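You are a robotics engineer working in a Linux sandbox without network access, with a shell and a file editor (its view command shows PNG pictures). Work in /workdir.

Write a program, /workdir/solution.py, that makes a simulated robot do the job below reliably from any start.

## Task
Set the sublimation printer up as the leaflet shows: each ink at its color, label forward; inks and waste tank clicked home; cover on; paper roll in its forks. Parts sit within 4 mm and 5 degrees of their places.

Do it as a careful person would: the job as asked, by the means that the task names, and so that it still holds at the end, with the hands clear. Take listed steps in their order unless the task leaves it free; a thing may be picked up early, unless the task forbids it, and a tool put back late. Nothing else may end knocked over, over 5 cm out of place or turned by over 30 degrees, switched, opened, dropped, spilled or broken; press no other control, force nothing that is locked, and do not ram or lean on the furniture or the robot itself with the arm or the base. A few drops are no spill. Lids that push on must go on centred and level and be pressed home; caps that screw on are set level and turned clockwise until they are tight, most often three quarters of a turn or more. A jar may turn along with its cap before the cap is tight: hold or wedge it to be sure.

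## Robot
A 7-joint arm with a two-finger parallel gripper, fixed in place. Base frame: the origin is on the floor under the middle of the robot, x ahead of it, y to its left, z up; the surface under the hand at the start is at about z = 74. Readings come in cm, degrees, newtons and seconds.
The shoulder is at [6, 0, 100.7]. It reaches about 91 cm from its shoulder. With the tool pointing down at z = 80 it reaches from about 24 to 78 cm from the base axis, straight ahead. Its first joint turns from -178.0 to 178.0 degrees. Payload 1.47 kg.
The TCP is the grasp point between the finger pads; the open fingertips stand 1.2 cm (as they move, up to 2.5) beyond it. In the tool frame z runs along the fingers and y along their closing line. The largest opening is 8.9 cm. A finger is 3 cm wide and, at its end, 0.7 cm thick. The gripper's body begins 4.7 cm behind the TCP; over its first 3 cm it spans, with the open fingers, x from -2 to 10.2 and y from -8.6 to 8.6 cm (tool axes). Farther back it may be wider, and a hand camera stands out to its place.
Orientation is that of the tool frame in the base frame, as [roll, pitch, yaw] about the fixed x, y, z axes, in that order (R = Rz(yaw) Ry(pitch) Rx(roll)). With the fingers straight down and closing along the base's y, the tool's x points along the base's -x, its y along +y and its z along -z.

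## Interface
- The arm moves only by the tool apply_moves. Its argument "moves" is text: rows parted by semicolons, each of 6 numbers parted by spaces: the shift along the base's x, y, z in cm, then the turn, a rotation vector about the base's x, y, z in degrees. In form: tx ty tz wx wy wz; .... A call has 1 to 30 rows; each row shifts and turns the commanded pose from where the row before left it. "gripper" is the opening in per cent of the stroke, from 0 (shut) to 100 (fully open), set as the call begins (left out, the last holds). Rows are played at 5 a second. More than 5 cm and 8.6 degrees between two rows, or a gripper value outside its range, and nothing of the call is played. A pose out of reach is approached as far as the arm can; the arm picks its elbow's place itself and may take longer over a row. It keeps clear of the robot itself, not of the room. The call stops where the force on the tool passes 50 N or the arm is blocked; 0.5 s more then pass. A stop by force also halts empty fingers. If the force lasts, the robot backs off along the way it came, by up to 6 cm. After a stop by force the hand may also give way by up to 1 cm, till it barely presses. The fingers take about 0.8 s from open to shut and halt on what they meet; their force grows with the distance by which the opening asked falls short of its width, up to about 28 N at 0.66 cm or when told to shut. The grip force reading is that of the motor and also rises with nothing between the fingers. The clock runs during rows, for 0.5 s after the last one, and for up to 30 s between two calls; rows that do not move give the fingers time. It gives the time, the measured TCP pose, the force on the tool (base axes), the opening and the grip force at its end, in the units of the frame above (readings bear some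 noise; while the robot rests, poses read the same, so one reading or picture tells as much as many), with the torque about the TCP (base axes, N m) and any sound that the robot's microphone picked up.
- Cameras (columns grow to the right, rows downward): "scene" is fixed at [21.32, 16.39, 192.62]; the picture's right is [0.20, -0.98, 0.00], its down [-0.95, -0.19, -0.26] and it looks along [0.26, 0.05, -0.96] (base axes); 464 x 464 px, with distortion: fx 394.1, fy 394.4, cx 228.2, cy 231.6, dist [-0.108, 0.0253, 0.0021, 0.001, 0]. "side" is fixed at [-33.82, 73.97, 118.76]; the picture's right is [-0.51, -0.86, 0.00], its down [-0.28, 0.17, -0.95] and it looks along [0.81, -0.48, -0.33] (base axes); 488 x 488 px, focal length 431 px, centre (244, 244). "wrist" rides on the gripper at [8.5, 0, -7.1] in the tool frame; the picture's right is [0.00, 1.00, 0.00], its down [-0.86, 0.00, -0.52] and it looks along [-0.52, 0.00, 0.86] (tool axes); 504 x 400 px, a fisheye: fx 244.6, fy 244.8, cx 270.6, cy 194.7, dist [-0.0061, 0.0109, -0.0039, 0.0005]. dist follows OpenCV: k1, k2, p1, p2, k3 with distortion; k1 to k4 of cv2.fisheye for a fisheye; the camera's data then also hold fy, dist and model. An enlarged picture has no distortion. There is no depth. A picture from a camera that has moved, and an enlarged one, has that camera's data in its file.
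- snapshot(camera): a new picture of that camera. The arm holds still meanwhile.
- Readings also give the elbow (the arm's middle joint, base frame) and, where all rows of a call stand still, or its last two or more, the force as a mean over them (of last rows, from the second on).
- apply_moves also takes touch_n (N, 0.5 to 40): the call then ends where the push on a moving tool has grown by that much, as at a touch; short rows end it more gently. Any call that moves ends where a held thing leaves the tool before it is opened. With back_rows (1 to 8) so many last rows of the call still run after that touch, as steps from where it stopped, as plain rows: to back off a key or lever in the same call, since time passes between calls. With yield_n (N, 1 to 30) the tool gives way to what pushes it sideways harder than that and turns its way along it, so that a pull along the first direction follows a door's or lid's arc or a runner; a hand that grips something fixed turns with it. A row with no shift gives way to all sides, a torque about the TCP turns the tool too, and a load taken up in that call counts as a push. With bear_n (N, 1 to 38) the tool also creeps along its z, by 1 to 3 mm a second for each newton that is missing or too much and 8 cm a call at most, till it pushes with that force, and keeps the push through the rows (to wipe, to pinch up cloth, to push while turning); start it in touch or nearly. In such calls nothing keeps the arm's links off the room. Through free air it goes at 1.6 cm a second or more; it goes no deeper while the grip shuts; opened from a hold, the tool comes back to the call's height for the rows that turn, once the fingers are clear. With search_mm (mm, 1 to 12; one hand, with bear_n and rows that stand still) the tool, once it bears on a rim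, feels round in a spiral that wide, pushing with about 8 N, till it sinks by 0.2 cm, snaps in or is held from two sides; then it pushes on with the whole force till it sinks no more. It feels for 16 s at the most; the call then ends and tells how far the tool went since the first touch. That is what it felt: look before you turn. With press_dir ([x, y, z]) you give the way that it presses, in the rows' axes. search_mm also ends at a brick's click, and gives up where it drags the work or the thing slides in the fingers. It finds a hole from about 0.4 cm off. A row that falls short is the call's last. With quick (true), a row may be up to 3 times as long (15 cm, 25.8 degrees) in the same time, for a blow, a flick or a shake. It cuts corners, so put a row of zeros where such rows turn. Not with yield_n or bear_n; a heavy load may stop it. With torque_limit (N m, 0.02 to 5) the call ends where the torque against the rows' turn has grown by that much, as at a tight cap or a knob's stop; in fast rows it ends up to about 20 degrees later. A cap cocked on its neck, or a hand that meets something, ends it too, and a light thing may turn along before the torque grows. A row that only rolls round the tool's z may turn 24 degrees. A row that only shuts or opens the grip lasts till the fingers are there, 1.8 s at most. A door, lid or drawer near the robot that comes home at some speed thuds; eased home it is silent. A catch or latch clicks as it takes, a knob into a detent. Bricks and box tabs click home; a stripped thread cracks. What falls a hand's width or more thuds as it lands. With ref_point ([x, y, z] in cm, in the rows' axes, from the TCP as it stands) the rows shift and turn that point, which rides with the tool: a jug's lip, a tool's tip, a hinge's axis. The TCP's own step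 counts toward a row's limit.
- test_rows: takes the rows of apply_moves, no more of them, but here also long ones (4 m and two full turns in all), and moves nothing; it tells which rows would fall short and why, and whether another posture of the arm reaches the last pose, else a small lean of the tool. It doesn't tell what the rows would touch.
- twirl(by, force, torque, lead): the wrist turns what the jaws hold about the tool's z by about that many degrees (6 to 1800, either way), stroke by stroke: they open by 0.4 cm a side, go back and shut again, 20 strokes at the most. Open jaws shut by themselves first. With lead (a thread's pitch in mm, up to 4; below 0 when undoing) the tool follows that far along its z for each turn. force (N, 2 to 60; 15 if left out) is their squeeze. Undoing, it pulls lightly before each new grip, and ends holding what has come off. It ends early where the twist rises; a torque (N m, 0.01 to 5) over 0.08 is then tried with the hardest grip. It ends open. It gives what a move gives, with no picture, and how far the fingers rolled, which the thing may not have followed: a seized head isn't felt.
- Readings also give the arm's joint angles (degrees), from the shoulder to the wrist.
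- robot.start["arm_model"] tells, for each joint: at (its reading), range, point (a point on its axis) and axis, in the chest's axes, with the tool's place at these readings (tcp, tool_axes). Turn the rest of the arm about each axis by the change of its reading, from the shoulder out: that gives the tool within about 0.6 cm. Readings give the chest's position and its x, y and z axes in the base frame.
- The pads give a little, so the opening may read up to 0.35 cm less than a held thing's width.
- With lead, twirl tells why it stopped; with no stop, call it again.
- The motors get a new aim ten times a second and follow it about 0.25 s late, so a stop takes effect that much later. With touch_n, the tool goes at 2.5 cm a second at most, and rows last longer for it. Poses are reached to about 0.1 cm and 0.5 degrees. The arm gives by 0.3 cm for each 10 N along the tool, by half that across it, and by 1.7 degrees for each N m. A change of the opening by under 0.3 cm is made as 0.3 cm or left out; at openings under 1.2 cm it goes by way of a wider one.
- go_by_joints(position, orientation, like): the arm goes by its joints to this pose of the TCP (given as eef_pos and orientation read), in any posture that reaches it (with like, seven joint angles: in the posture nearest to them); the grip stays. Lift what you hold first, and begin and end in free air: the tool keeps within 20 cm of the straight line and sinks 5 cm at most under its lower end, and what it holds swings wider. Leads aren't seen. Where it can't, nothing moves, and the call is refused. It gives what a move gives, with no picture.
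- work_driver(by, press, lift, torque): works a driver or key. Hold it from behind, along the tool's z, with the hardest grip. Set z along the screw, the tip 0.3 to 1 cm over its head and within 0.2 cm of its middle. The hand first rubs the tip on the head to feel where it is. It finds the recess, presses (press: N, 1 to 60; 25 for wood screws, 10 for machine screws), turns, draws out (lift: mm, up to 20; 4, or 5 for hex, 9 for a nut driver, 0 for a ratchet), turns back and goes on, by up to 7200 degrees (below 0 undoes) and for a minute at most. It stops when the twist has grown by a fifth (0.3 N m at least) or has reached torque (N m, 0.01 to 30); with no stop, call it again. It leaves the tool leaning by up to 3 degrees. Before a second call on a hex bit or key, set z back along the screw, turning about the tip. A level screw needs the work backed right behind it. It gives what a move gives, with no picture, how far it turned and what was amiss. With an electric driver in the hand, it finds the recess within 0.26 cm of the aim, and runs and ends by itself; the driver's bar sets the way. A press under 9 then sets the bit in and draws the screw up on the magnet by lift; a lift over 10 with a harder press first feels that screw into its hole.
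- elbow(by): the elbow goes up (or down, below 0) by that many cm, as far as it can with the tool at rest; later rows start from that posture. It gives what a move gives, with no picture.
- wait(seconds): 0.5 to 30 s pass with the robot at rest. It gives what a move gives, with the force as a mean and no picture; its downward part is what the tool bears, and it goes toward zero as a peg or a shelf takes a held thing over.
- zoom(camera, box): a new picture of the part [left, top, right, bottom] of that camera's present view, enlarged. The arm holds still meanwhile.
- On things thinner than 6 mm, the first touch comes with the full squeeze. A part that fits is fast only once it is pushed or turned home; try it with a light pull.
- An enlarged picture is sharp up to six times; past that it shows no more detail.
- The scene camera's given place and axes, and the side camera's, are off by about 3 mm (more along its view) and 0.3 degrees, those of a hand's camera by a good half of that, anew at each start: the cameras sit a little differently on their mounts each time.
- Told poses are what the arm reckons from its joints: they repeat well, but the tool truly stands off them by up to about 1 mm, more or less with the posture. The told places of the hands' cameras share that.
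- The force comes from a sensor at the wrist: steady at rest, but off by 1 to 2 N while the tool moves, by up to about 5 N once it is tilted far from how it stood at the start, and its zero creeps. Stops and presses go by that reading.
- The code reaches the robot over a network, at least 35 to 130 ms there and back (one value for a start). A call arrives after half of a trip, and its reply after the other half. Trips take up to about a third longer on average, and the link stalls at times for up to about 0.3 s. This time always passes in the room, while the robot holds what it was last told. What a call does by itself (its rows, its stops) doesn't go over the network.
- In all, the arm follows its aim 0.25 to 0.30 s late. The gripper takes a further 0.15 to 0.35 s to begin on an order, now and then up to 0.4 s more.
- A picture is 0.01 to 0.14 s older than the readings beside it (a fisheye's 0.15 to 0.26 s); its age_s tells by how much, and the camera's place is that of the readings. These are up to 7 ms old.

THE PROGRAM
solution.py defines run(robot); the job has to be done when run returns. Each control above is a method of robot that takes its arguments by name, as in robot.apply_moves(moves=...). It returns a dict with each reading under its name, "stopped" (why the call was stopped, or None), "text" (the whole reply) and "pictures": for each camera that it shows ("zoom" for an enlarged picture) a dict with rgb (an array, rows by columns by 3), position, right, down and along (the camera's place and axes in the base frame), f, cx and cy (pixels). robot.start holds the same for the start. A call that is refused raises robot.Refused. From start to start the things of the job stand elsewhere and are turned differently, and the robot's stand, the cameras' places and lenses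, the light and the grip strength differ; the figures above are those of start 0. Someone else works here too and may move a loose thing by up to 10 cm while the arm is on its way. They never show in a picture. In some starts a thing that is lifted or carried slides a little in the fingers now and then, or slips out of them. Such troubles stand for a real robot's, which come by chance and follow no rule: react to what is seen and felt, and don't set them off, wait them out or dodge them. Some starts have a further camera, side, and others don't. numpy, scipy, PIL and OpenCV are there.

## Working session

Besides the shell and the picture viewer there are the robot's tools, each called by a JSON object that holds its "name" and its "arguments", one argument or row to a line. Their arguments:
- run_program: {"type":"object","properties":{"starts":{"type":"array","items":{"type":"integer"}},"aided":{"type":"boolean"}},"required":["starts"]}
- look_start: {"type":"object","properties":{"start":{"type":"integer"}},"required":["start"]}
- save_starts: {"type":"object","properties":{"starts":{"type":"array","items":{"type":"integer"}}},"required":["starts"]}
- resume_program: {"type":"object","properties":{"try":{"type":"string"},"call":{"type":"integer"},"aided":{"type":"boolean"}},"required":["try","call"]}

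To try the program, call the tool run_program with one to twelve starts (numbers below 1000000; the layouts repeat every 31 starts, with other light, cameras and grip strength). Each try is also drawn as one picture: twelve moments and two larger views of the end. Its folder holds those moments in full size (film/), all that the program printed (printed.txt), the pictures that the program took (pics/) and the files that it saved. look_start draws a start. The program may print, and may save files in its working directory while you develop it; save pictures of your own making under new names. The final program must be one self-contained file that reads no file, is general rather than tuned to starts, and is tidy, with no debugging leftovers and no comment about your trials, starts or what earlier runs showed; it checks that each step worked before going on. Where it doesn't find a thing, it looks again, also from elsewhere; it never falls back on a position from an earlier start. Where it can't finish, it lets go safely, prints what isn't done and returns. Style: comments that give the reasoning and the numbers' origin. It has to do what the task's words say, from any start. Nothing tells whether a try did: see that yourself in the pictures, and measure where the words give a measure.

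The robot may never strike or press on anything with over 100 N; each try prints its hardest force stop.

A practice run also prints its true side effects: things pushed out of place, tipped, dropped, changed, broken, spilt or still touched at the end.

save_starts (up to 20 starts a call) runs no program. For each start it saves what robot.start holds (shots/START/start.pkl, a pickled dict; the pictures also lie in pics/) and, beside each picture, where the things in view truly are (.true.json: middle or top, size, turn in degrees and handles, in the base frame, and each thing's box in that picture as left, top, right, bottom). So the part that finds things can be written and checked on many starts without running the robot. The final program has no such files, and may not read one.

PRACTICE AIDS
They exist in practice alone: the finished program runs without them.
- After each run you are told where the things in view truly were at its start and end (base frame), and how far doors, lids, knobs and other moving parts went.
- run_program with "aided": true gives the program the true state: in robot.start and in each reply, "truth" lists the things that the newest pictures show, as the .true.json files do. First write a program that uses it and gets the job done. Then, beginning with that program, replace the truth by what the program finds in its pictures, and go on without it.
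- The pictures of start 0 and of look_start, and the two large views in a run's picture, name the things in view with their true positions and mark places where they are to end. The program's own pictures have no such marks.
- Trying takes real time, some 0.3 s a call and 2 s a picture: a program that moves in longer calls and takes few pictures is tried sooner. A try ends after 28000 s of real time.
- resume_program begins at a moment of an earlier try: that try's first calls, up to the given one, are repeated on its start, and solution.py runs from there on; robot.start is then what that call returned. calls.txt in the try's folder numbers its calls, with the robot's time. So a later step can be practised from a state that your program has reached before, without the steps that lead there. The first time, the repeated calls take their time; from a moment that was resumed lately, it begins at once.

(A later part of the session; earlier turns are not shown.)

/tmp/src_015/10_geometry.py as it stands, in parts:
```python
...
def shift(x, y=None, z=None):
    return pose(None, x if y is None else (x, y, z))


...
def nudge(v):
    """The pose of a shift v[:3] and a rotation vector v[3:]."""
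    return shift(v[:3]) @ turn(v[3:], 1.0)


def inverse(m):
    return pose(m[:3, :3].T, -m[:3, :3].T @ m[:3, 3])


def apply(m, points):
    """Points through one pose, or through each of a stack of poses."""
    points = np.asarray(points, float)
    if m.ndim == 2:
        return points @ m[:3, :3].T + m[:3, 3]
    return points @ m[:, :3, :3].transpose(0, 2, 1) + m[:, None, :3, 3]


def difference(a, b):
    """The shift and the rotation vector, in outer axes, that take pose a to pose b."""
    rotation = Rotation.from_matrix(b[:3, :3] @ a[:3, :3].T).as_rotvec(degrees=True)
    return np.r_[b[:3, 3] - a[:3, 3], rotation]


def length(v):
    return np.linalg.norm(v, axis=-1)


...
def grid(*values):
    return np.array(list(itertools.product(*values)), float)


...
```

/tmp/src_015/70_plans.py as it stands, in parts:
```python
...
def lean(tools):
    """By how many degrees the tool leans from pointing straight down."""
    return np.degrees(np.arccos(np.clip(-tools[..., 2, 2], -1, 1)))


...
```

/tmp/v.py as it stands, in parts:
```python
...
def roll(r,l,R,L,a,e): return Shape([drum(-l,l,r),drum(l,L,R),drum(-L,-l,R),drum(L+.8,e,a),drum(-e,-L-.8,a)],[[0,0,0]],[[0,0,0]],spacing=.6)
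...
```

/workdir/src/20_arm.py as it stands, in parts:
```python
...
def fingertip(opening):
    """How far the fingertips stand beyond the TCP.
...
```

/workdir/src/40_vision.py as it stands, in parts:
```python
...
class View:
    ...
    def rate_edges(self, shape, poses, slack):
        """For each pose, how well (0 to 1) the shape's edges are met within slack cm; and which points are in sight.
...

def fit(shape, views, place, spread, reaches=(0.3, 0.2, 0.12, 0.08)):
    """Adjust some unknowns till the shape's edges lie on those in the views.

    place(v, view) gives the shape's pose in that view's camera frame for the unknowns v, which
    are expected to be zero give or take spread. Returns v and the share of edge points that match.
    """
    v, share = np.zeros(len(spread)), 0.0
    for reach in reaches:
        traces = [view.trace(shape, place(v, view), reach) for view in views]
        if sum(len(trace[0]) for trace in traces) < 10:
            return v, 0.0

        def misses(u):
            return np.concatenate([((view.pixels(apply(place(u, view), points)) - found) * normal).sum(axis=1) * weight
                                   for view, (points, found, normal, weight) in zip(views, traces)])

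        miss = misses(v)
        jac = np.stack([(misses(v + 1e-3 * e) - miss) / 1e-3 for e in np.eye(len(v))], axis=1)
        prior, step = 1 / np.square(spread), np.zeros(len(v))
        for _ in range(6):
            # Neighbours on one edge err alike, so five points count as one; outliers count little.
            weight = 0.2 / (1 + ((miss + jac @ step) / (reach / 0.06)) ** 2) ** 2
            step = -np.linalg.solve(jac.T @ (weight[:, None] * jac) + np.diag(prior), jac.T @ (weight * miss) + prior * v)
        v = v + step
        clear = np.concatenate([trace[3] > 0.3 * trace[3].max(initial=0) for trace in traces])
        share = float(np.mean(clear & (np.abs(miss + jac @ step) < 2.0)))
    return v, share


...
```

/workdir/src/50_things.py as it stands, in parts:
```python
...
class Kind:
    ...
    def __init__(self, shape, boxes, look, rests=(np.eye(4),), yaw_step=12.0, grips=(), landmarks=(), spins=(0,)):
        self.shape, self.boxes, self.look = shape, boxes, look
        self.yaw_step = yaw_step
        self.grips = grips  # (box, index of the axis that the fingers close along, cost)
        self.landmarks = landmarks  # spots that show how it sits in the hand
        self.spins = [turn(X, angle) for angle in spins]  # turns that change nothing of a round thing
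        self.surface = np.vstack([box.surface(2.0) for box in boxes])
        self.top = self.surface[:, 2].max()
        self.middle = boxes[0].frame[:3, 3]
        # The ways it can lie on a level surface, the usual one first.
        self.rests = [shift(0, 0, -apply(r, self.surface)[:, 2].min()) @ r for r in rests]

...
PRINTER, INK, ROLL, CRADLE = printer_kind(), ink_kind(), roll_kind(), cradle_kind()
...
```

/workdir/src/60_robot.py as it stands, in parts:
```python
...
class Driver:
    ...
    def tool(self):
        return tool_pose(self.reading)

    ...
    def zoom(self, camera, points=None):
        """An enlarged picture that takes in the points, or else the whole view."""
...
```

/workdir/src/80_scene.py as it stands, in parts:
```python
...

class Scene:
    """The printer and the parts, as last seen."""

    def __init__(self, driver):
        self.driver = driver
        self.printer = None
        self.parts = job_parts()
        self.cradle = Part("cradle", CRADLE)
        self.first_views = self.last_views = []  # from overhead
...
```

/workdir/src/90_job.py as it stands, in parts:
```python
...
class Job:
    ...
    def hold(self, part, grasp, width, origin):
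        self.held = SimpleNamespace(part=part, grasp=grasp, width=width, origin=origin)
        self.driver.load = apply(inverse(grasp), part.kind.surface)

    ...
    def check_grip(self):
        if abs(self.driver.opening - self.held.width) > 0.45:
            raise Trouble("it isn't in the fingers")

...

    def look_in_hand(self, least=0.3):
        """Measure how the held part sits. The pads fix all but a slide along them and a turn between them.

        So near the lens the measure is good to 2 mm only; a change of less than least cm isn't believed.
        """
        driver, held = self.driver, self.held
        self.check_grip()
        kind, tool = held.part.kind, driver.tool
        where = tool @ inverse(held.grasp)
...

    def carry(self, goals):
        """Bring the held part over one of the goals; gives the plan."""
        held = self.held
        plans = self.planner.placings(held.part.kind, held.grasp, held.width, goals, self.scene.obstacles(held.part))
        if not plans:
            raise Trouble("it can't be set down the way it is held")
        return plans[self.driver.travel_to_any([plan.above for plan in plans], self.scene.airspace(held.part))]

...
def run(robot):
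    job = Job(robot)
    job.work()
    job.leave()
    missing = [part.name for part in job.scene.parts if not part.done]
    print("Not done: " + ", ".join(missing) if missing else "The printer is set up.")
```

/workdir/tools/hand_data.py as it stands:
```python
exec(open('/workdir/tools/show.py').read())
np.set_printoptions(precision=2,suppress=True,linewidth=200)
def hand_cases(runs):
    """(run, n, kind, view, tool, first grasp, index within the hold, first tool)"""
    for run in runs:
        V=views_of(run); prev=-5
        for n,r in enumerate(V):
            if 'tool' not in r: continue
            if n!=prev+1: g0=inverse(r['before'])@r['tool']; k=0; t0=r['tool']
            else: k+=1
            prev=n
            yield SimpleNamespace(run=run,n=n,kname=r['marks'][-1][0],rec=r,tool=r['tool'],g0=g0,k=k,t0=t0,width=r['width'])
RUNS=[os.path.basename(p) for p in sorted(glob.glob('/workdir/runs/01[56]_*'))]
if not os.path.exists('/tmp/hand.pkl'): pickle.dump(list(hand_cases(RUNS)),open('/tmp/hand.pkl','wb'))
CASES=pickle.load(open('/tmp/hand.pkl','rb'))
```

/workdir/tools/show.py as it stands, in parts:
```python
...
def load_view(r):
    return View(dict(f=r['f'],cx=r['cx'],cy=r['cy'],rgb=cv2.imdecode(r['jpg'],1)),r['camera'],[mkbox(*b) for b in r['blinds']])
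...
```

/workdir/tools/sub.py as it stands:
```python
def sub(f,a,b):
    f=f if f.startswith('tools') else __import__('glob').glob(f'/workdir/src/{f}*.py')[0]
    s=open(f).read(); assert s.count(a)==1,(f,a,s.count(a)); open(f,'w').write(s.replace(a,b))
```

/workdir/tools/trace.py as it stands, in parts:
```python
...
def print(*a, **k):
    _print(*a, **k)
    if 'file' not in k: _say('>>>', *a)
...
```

View /tmp/a.png

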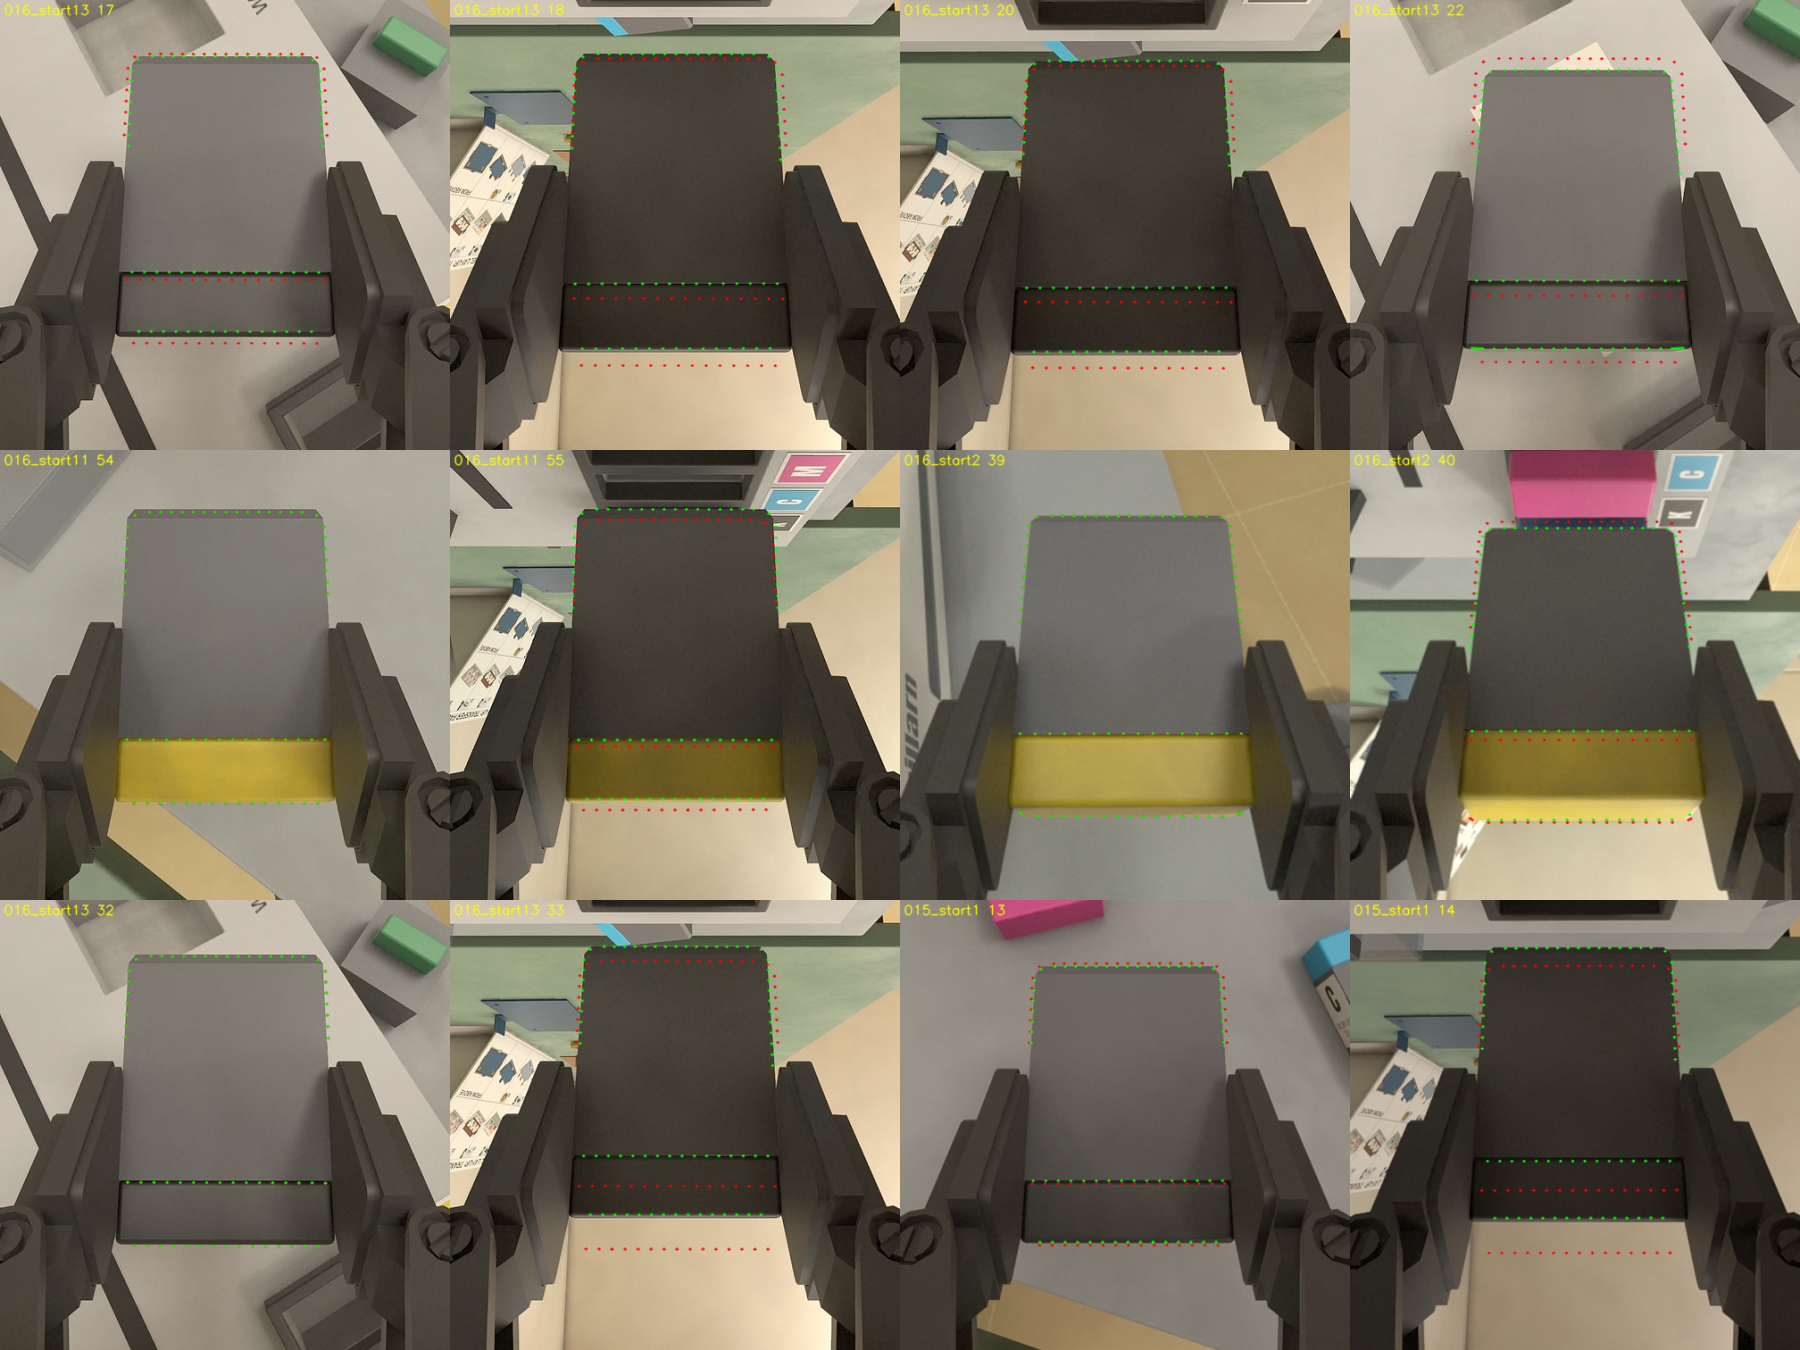

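```bash
cd /workdir; cat > /tmp/e5.py <<'EOF'
exec(open('tools/sub.py').read())
sub('40','''def fit(shape, views, place, spread, reaches=(0.3, 0.2, 0.12, 0.08)):''','''def fit(shape, views, place, spread, reaches=(0.3, 0.2, 0.12, 0.08), start=0.0):''')
sub('40','''    v, share = np.zeros(len(spread)), 0.0
''','''    v, share = start + np.zeros(len(spread)), 0.0
''')
s=open('src/90_job.py').read()
a=s.index('    def look_in_hand('); b=s.index('    def carry(')
s=s[:a]+'''    def look_in_hand(self):
        """Measure how the held part sits; gives whether it has slid."""
        held = self.held
        self.check_grip()
        kind = held.part.kind
        where = self.driver.tool @ inverse(held.grasp)
        view = self.driver.zoom("wrist", apply(where, kind.middle + 1.3 * (kind.surface - kind.middle)))
        grasp = slid_grasp(view, kind, held.grasp, held.width, held.start)
        if grasp is not None:
            self.hold(grasp)
        return grasp is not None

'''+s[b:]
open('src/90_job.py','w').write(s)
s=open('src/80_scene.py').read()
s=s.replace('''class Scene:''','''def slid_grasp(view, kind, grasp, width, taken_at):
    """The tool's pose in a held thing's frame, if the view shows that this has changed; else None.

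    The pads fix all but a slide along them, which gravity drives, and a turn between them.
    """
    pivot = view.tool @ shift(0, 0, fingertip(width) - 1.0)
    rest = inverse(pivot) @ view.tool @ inverse(grasp)
    downs = -np.array([taken_at[2, :3], view.tool[2, :3]])  # in the tool's axes, as it was taken and now
    slides = grid(np.arange(-2, 2.1, 0.2), [0], np.arange(-2, 2.1, 0.2))
    slides = slides[(slides @ downs.T).max(axis=1) > 0.65 * length(slides) - 0.25]
    slides = slides[np.argsort(length(slides))]
    slides = np.roll(slides, len(slides) // 2, axis=0)  # no slide in the middle, as rate_edges wants
    expected = max(view.rate_edges(kind.held_shape, (pivot @ rest)[None], 0.1)[1].sum(), 30)

    def rate(changes, slack):
        """Each edge point that is met counts for a change, each that is missed against it, and so does its size."""
        met, in_sight = view.rate_edges(kind.held_shape, pivot @ np.array([nudge(v) for v in changes]) @ rest, slack)
        return (met - 0.35) * in_sight.sum() / expected - 0.04 * length(changes[:, :3]) - 0.004 * length(changes[:, 3:])

    starts = []
    for angle in range(-30, 31, 5):
        changes = np.c_[slides, np.tile([0, angle, 0], (len(slides), 1))]
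        scores = rate(changes, 0.1)
        starts.append((scores.max(), changes[scores.argmax()]))
    starts = [np.zeros(6)] + [change for _, change in sorted(starts, key=lambda pair: -pair[0])[:4]]
    fits = [fit(kind.held_shape, [view], lambda v, _: inverse(view.camera) @ pivot @ nudge(v) @ rest,
                (0.5, 0.05, 0.5, 0.5, PITCH, 0.5), (0.2, 0.12, 0.08), start) for start in starts]
    change, share = max(fits, key=lambda pair: rate(pair[0][None], 0.05)[0])
    moved = length(apply(nudge(change) @ rest, kind.surface) - apply(rest, kind.surface)).max()
    # So near the lens the measure is good to about 2 mm; a smaller change isn't believed.
    return inverse(pivot @ nudge(change) @ rest) @ view.tool if share > 0.4 and moved > 0.3 else None


PITCH = 1.5


class Scene:''')
open('src/80_scene.py','w').write(s)
sub('50','''        self.shape, self.boxes, self.look = shape, boxes, look
''','''        self.shape, self.boxes, self.look = shape, boxes, look
        self.held_shape = shape
''')
EOF
python /tmp/e5.py
cat > /tmp/h3.py <<'EOF'
exec(open('/workdir/tools/hand_data.py').read())
exec(sys.argv[2] if len(sys.argv)>2 else '')
src=open('/workdir/src/80_scene.py').read(); a=src.index('def slid_grasp'); b=src.index('PITCH = ')
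exec(src[a:b].replace('if share > 0.4 and moved > 0.3 else None',',share,moved'))
out=[];txt=[]
for c in CASES:
    if c.kname!=sys.argv[1] or c.k>1 or (c.kname=='INK' and (c.k==0 or abs(c.width-5)>.1 or lean(c.t0)<20)): continue
    v=load_view(c.rec); v.tool=c.tool; K=globals()[c.kname]
    g,share,moved=slid_grasp(v,K,c.g0,c.width,c.t0); d=c.g0@inverse(g); sx=np.sign(c.g0[0,0]) if K is INK else 1
    p=difference(inverse(c.g0),inverse(g))[4]
    out.append((d[0,3]*sx,d[2,3],p,moved)); txt.append(f"{c.run[13-4:]:>3}/{c.n:<3}k{c.k} x{d[0,3]*sx:5.2f} z{d[2,3]:5.2f} p{p:5.1f} sh{share:.2f} m{moved:.2f}")
for i in range(0,len(txt),4): print(' | '.join(txt[i:i+4]))
o=np.array(out); m=(np.abs(o[:,0])<.45)&(np.abs(o[:,1])<.28); print(m.sum(),'mean',o[m].mean(0),'sd',o[m].std(0))
EOF
python /tmp/h3.py INK; python /tmp/h3.py INK "PITCH=0.8" | tail -1;  python /tmp/h3.py COVER
```

```text
  1/14 k1 x-0.45 z-0.68 p -1.6 sh1.00 m0.84 |   1/26 k1 x 0.15 z-0.10 p  0.1 sh0.72 m0.19 |   1/32 k1 x 0.15 z-0.11 p  1.3 sh1.00 m0.21 |   1/38 k1 x 0.13 z-0.08 p -0.6 sh0.97 m0.23
  4/43 k1 x 0.15 z-0.47 p  1.3 sh0.79 m0.52 |   4/53 k1 x-0.14 z-0.41 p  0.8 sh1.00 m0.50 |   4/59 k1 x 0.38 z-0.60 p  2.2 sh0.97 m0.76 |   4/76 k1 x 0.18 z-0.14 p  1.4 sh0.98 m0.25
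  4/108k1 x 0.12 z-0.13 p  1.0 sh1.00 m0.20 |   9/14 k1 x 0.05 z-0.13 p  0.4 sh0.98 m0.16 |   9/33 k1 x 0.09 z-0.15 p  1.3 sh1.00 m0.19 |   9/43 k1 x 0.03 z-0.14 p  1.3 sh0.98 m0.21
  9/49 k1 x 0.01 z-0.10 p  0.7 sh0.94 m0.14 |  10/14 k1 x 0.09 z-0.04 p  1.3 sh1.00 m0.12 |  10/24 k1 x 0.17 z-0.13 p  0.2 sh0.95 m0.22 |  10/30 k1 x 0.20 z-0.09 p -0.1 sh0.73 m0.23
 10/36 k1 x 0.13 z-0.18 p  0.7 sh0.91 m0.23 |  11/14 k1 x 0.26 z-0.13 p  1.3 sh1.00 m0.31 |  11/25 k1 x 0.22 z-0.23 p  0.0 sh0.89 m0.33 |  11/55 k1 x 0.17 z-0.25 p  1.1 sh0.91 m0.32
 11/71 k1 x 0.15 z-0.17 p  1.5 sh0.98 m0.25 |  13/18 k1 x-0.39 z-0.27 p -0.8 sh1.00 m0.49 |  13/33 k1 x-0.60 z-0.64 p -0.6 sh1.00 m0.89 |  13/50 k1 x 0.10 z-0.09 p -0.1 sh0.95 m0.15
 13/56 k1 x 0.16 z-0.09 p  1.4 sh0.98 m0.22 |  13/75 k1 x 0.12 z-0.07 p  1.4 sh0.98 m0.17 |   2/18 k1 x 0.02 z-0.06 p  0.4 sh1.00 m0.07 |   2/24 k1 x 0.01 z 0.08 p  0.5 sh0.99 m0.11
  2/28 k1 x 0.09 z-0.07 p  0.0 sh1.00 m0.12 |   2/34 k1 x 0.12 z-0.26 p -0.1 sh0.84 m0.30 |   2/40 k1 x-0.56 z-0.14 p -3.8 sh0.93 m0.60 |   3/18 k1 x 0.07 z-0.16 p  1.5 sh1.00 m0.22
  3/28 k1 x 0.07 z-0.12 p  1.5 sh1.00 m0.20 |   3/38 k1 x 0.14 z-0.16 p  1.4 sh1.00 m0.24 |   3/50 k1 x 0.13 z-0.19 p  0.5 sh0.73 m0.24 |   7/18 k1 x 0.30 z-0.67 p  0.5 sh0.99 m0.75
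  7/37 k1 x 0.23 z-0.16 p  0.2 sh0.98 m0.28 |   7/57 k1 x 0.28 z-0.09 p  0.1 sh0.98 m0.30 |   7/67 k1 x 0.24 z-0.08 p  0.7 sh0.97 m0.27
32 mean [ 0.12 -0.13  0.68  0.22] sd [0.11 0.07 0.66 0.08]
33 mean [ 0.09 -0.12  0.16  0.21] sd [0.14 0.07 0.23 0.09]
  1/62 k0 x 0.03 z-0.02 p -0.3 sh0.97 m0.08 |   1/63 k1 x 0.04 z 0.03 p  0.0 sh0.95 m0.06 |   4/117k0 x 0.06 z 0.01 p  0.1 sh0.94 m0.09 |   4/118k1 x-0.03 z-0.55 p  0.4 sh0.94 m0.62
  9/54 k0 x 0.01 z 0.01 p -0.0 sh0.94 m0.06 |   9/55 k1 x 0.03 z-0.04 p  0.4 sh0.82 m0.12 |  10/41 k0 x-0.00 z-0.11 p -0.3 sh0.88 m0.14 |  10/42 k1 x 0.03 z-0.04 p -0.1 sh0.99 m0.07
 13/80 k0 x 0.05 z-0.12 p  0.1 sh0.98 m0.16 |  13/81 k1 x 0.07 z-0.06 p  0.3 sh0.95 m0.12 |   2/54 k0 x 0.13 z-0.01 p  0.2 sh0.96 m0.15 |   2/55 k1 x 0.10 z-0.03 p  0.8 sh0.84 m0.21
  3/63 k0 x-0.08 z 0.07 p  0.6 sh0.90 m0.16 |   3/64 k1 x-0.14 z 0.02 p  1.0 sh0.97 m0.19 |   7/72 k0 x 0.01 z-0.10 p  0.4 sh0.76 m0.15 |   7/73 k1 x-0.02 z-0.12 p  0.2 sh0.74 m0.15
15 mean [ 0.02 -0.03  0.21  0.13] sd [0.06 0.06 0.35 0.04]
```

```bash
cd /workdir && ls -la src tools && wc -l src/* && cat src/90_job.py
```

```text
src:
total 112
drwxr-xr-x 2 agent agent  4096 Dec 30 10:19 .
drwxr-xr-x 9 agent agent  4096 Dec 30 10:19 ..
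-rw-r--r-- 1 agent agent  3881 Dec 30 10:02 10_geometry.py
-rw-r--r-- 1 agent agent  7511 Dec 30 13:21 20_arm.py
-rw-r--r-- 1 agent agent  5156 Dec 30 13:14 30_shapes.py
-rw-r--r-- 1 agent agent 14328 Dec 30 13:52 40_vision.py
-rw-r--r-- 1 agent agent  9629 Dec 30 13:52 50_things.py
-rw-r--r-- 1 agent agent  9813 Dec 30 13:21 60_robot.py
-rw-r--r-- 1 agent agent 12172 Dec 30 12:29 70_plans.py
-rw-r--r-- 1 agent agent 20113 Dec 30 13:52 80_scene.py
-rw-r--r-- 1 agent agent 11152 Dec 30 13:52 90_job.py

tools:
total 76
drwxr-xr-x 3 agent agent 4096 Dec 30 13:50 .
drwxr-xr-x 9 agent agent 4096 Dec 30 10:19 ..
drwxr-xr-x 2 agent agent 4096 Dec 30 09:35 __pycache__
-rwxr-xr-x 1 agent agent  222 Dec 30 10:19 build.sh
-rw-r--r-- 1 agent agent 6616 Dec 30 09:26 dev.py
-rw-r--r-- 1 agent agent 1996 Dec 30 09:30 geo.py
-rw-r--r-- 1 agent agent  815 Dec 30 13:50 hand_data.py
-rw-r--r-- 1 agent agent 1350 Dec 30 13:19 label_test.py
-rw-r--r-- 1 agent agent 2350 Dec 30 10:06 lib.py
-rwxr-xr-x 1 agent agent  245 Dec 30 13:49 log.sh
-rw-r--r-- 1 agent agent  307 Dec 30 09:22 mont.py
-rw-r--r-- 1 agent agent  657 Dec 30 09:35 old.py
-rw-r--r-- 1 agent agent 1076 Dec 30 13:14 plan_test.py
-rw-r--r-- 1 agent agent 1418 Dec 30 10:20 show.py
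-rw-r--r-- 1 agent agent  201 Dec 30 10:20 sub.py
-rw-r--r-- 1 agent agent 1755 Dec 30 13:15 survey_test.py
-rw-r--r-- 1 agent agent 4894 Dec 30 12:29 trace.py
  122 src/10_geometry.py
  139 src/20_arm.py
  103 src/30_shapes.py
  262 src/40_vision.py
  158 src/50_things.py
  201 src/60_robot.py
  197 src/70_plans.py
  340 src/80_scene.py
  234 src/90_job.py
 1756 total
# ----------------------------------------------------------------------------
# The job.
# ----------------------------------------------------------------------------

TOUCH = 6.0  # N; well over the 1 to 2 N by which the force reading is off in motion
STEPS = 100  # an untroubled job takes about 25
SETBACKS = 10  # a part is given up after so many steps that failed


class Job:
    def __init__(self, robot):
        self.driver = Driver(robot)
        self.scene = Scene(self.driver)
        self.planner = Planner(self.driver)
        self.held = None  # the part in the fingers, the tool's pose in its frame, its width, where it lay

    def hold(self, part, grasp, width, origin):
        self.held = SimpleNamespace(part=part, grasp=grasp, width=width, origin=origin)
        self.driver.load = apply(inverse(grasp), part.kind.surface)

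    def let_go(self):
        self.held = self.driver.load = None

    def check_grip(self):
        if abs(self.driver.opening - self.held.width) > 0.45:
            raise Trouble("it isn't in the fingers")

    def rise(self, least=0.0):
        """Go straight up till the hand and its load are clear of everything."""
        driver = self.driver
        obstacles = self.scene.airspace(self.held and self.held.part)
        heights = least + np.arange(0, 13, 2)
        tools = np.array([shift(0, 0, h) @ driver.tool for h in heights])
        room = hand_gaps(tools, [driver.opening], obstacles, 2.2)
        if self.held:
            room = np.minimum(room, gaps(apply(tools, driver.load), 0.0, obstacles))
        best = np.argmax(np.minimum(room, 2.2))
        if heights[best]:
            driver.glide(tools[best], step=1.5)

    def take(self, part, view):
        """Plan, go over the part, look once more, take it and lift it; gives the goal it was taken for."""
        driver, scene = self.driver, self.scene
        plans = self.planner.transfer(part, scene.printer, scene.obstacles(part))
        if not plans:
            raise Trouble("there is no way to take it")
        driver.set_opening(min(plans[0].width + SPARE_OPENING, FULL_OPENING))
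        plan = plans[driver.travel_to_any([plan.hover for plan in plans], scene.airspace())]
        driver.set_opening(min(plan.width + SPARE_OPENING, FULL_OPENING))
        planned = part.pose
        points = apply(planned, part.kind.middle + 1.3 * (part.kind.surface - part.kind.middle))
        if not scene.confirm(part, driver.zoom("wrist", points), [view]):
            raise Trouble("it has been moved")
        start = part.pose @ inverse(planned) @ plan.start
        if hand_gaps(start[None], [plan.width, driver.opening], scene.obstacles(part), 0.0)[0] < 0:
            raise Trouble("it doesn't lie as planned")
        driver.settle_at(shift(0, 0, driver.tool[2, 3] - start[2, 3]) @ start)
        if driver.glide(start, touch_n=TOUCH):
            raise Trouble("the hand met something on its way down")
        driver.settle_at(start)
        driver.set_opening(0)
        self.hold(part, inverse(part.pose) @ start, plan.width, part.pose)
        part.handled, part.misses = True, []
        self.check_grip()
        driver.rows(np.array([0, 0, 1.5, 0, 0, 0]), step=0.5)
        self.rise(4)
        self.check_grip()
        return plan.goal

    def look_in_hand(self):
        """Measure how the held part sits; gives whether it has slid."""
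        held = self.held
        self.check_grip()
        kind = held.part.kind
        where = self.driver.tool @ inverse(held.grasp)
        view = self.driver.zoom("wrist", apply(where, kind.middle + 1.3 * (kind.surface - kind.middle)))
        grasp = slid_grasp(view, kind, held.grasp, held.width, held.start)
        if grasp is not None:
            self.hold(grasp)
        return grasp is not None

    def carry(self, goals):
        """Bring the held part over one of the goals; gives the plan."""
        held = self.held
        plans = self.planner.placings(held.part.kind, held.grasp, held.width, goals, self.scene.obstacles(held.part))
        if not plans:
            raise Trouble("it can't be set down the way it is held")
        return plans[self.driver.travel_to_any([plan.above for plan in plans], self.scene.airspace(held.part))]

    def set_down(self, goals):
        """Carry the held part to one of the goals, lower it till it bears or is deep enough, and let go."""
        driver, part = self.driver, self.held.part
        self.look_in_hand()
        plan = self.carry(goals)
        goal = plan.goal

        def tool_at(height):
            return shift(0, 0, height) @ goal.pose @ self.held.grasp

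        for least in (0.3, 0.0, 0.0):
            self.look_in_hand(least)
            if hand_gaps(tool_at(plan.drop)[None], [self.held.width], self.scene.obstacles(part), 0.0)[0] < 0:
                raise Trouble("it has turned in the fingers")
            driver.settle_at(tool_at(goal.entry + 1.0))
            # Where it is to rest on something, aim a little lower, so that the touch ends the move.
            driver.glide(tool_at(plan.drop or -0.4), touch_n=TOUCH, step=0.25)
            self.check_grip()
            height = (driver.tool @ inverse(self.held.grasp))[2, 3] - goal.pose[2, 3]
            if height < max(plan.drop + 0.45, goal.entry - 1.0 if plan.drop else 0):
                break
            driver.rows(np.array([0, 0, goal.entry + 2.0 - height, 0, 0, 0]), step=1.0)
        else:
            raise Trouble("it doesn't go in")
        where = shift(0, 0, height if plan.drop else 0) @ goal.pose
        driver.set_opening(self.held.width + RELEASE_OPENING)
        self.let_go()
        part.put(where)
        part.level = not goal.entry
        part.felt_home = bool(goal.entry) and not part.clicks
        if goal.entry:  # an ink's label is read once more in the slot, before it is pressed
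            part.facing_known = False
        self.rise(3)

    def press(self, part):
        """Push a part down with the shut fingertips, in short steps, till its catch clicks."""
        driver, scene = self.driver, self.scene
        top = scene.printer @ part.home @ shift(0, 0, part.kind.top)
        proud = scene.offset(part)[0][2]
        turns = grid(range(0, 360, 30), (0, 10, -10, 20, -20))
        ends = np.array([top @ turn(Z, yaw) @ turn(X, 180 + tilt) @ shift(0, 0, -fingertip(0)) for yaw, tilt in turns])
        good = hand_gaps(ends, [0], scene.obstacles(part), 0.25) >= 0.25
        driver.set_opening(0)
        end = ends[good][driver.go_to_any(shift(0, 0, proud + 3.5) @ ends[good], np.abs(turns[good, 1]) / 15, scene.airspace())]
        driver.settle_at(shift(0, 0, proud + 1.0) @ end)
        unloaded = driver.force
        driver.glide(end, touch_n=TOUCH, step=0.3)
        for _ in range(25):
            force = driver.force - unloaded
            # Catches take up to 35 N, and the robot stops at 50. A step of 0.1 cm adds 3.3 N at most.
            if driver.heard_click() or force[2] > 40:
                break
            # The loaded arm bends and drags the part sideways, which would jam it; so give way to that.
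            driver.rows(np.r_[0.035 * force[:2], -np.clip((43 - force[2]) / 33, 0.1, 0.4), 0, 0, 0], step=0.25)
        height = driver.tool[2, 3] - end[2, 3]
        part.felt_home = driver.heard_click() or height < 0.1
        part.put(scene.printer @ part.home @ shift(0, 0, 0 if part.felt_home else height))
        driver.rows(np.array([0, 0, 2.0 + 0.07 * max(force[2], 0), 0, 0, 0]), step=1.0)  # the arm gave 0.7 mm a newton
        self.rise(1)

    def advance(self, part):
        """Look at a part and do the next thing that it needs."""
        scene = self.scene
        if part.pose is None:
            scene.search(part)
        self.driver.set_opening(FULL_OPENING)
        view = scene.inspect(part)
        miss, angle = scene.offset(part)
        # The task allows 4 mm and 5 degrees. A catch holds its part closer than that; for the loose parts
        # 1 mm and 1 degree are kept for what the camera may be off. Depth is better felt than seen.
        aside, turned = (0.5, 8) if part.clicks else (0.3, 4)
        in_line = length(miss[:2]) < aside and angle < turned
        part.done = part.felt_home = part.felt_home and in_line and abs(miss[2]) < 0.7
        if part.done:
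            return
        if part.clicks and in_line and miss[2] < part.entry - 0.4:
            self.press(part)
        else:
            goal = self.take(part, view)
            self.set_down(home_goals(part, scene.printer) if goal.entry else [goal])

    def recover(self):
        """After trouble: get clear, and put what is still held back where it lay."""
        driver, held = self.driver, self.held
        driver.call("wait", seconds=0.5)
        if held and abs(driver.opening - held.width) > 0.45:
            held.part.pose = None
            self.let_go()
            driver.set_opening(min(max(driver.opening, held.width) + RELEASE_OPENING, FULL_OPENING))
        if self.scene.printer is not None:
            self.rise()
        if self.held:
            self.set_down([make_goal(held.origin, margin=0.1)])

    def next_part(self):
        """The part to work on: any ink while one is missing, then the others in the leaflet's order."""
        left = [part for part in self.scene.parts if not part.done]
        inks = [part for part in left if part.kind is INK]
        return min(inks or left[:1], key=lambda part: part.setbacks // 3, default=None)

    def work(self):
        scene, upset, checked = self.scene, True, False
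        for _ in range(STEPS):
            part = self.next_part()
            if part is None and not checked:  # the cover lies loose, and the arm has passed it since
                part, checked = scene.parts[4], True
            if part is None or part.setbacks >= SETBACKS:
                break
            try:
                if upset:
                    self.recover()
                    if scene.printer is None:
                        scene.find_printer()
                    scene.survey()
                    upset = False
                else:
                    self.advance(part)
            except Trouble as trouble:
                print(f"{part.name}: {trouble}")
                part.setbacks += 1
                upset = not isinstance(trouble, Unsure)

    def leave(self):
        """End with empty hands, clear of everything."""
        for step in (self.recover, self.lay_down, self.scene.park):
            try:
                step()
            except Trouble as trouble:
                print(f"Leaving: {trouble}")

    def lay_down(self):
        """The last resort for a part that is still held: lower it till it bears, and open."""
        if self.held:
            self.driver.rows(np.array([0, 0, -30.0, 0, 0, 0]), touch_n=TOUCH)
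            self.driver.set_opening(self.held.width + RELEASE_OPENING)
            self.let_go()
            self.rise(5)


def run(robot):
    job = Job(robot)
    job.work()
    job.leave()
    missing = [part.name for part in job.scene.parts if not part.done]
    print("Not done: " + ", ".join(missing) if missing else "The printer is set up.")
```

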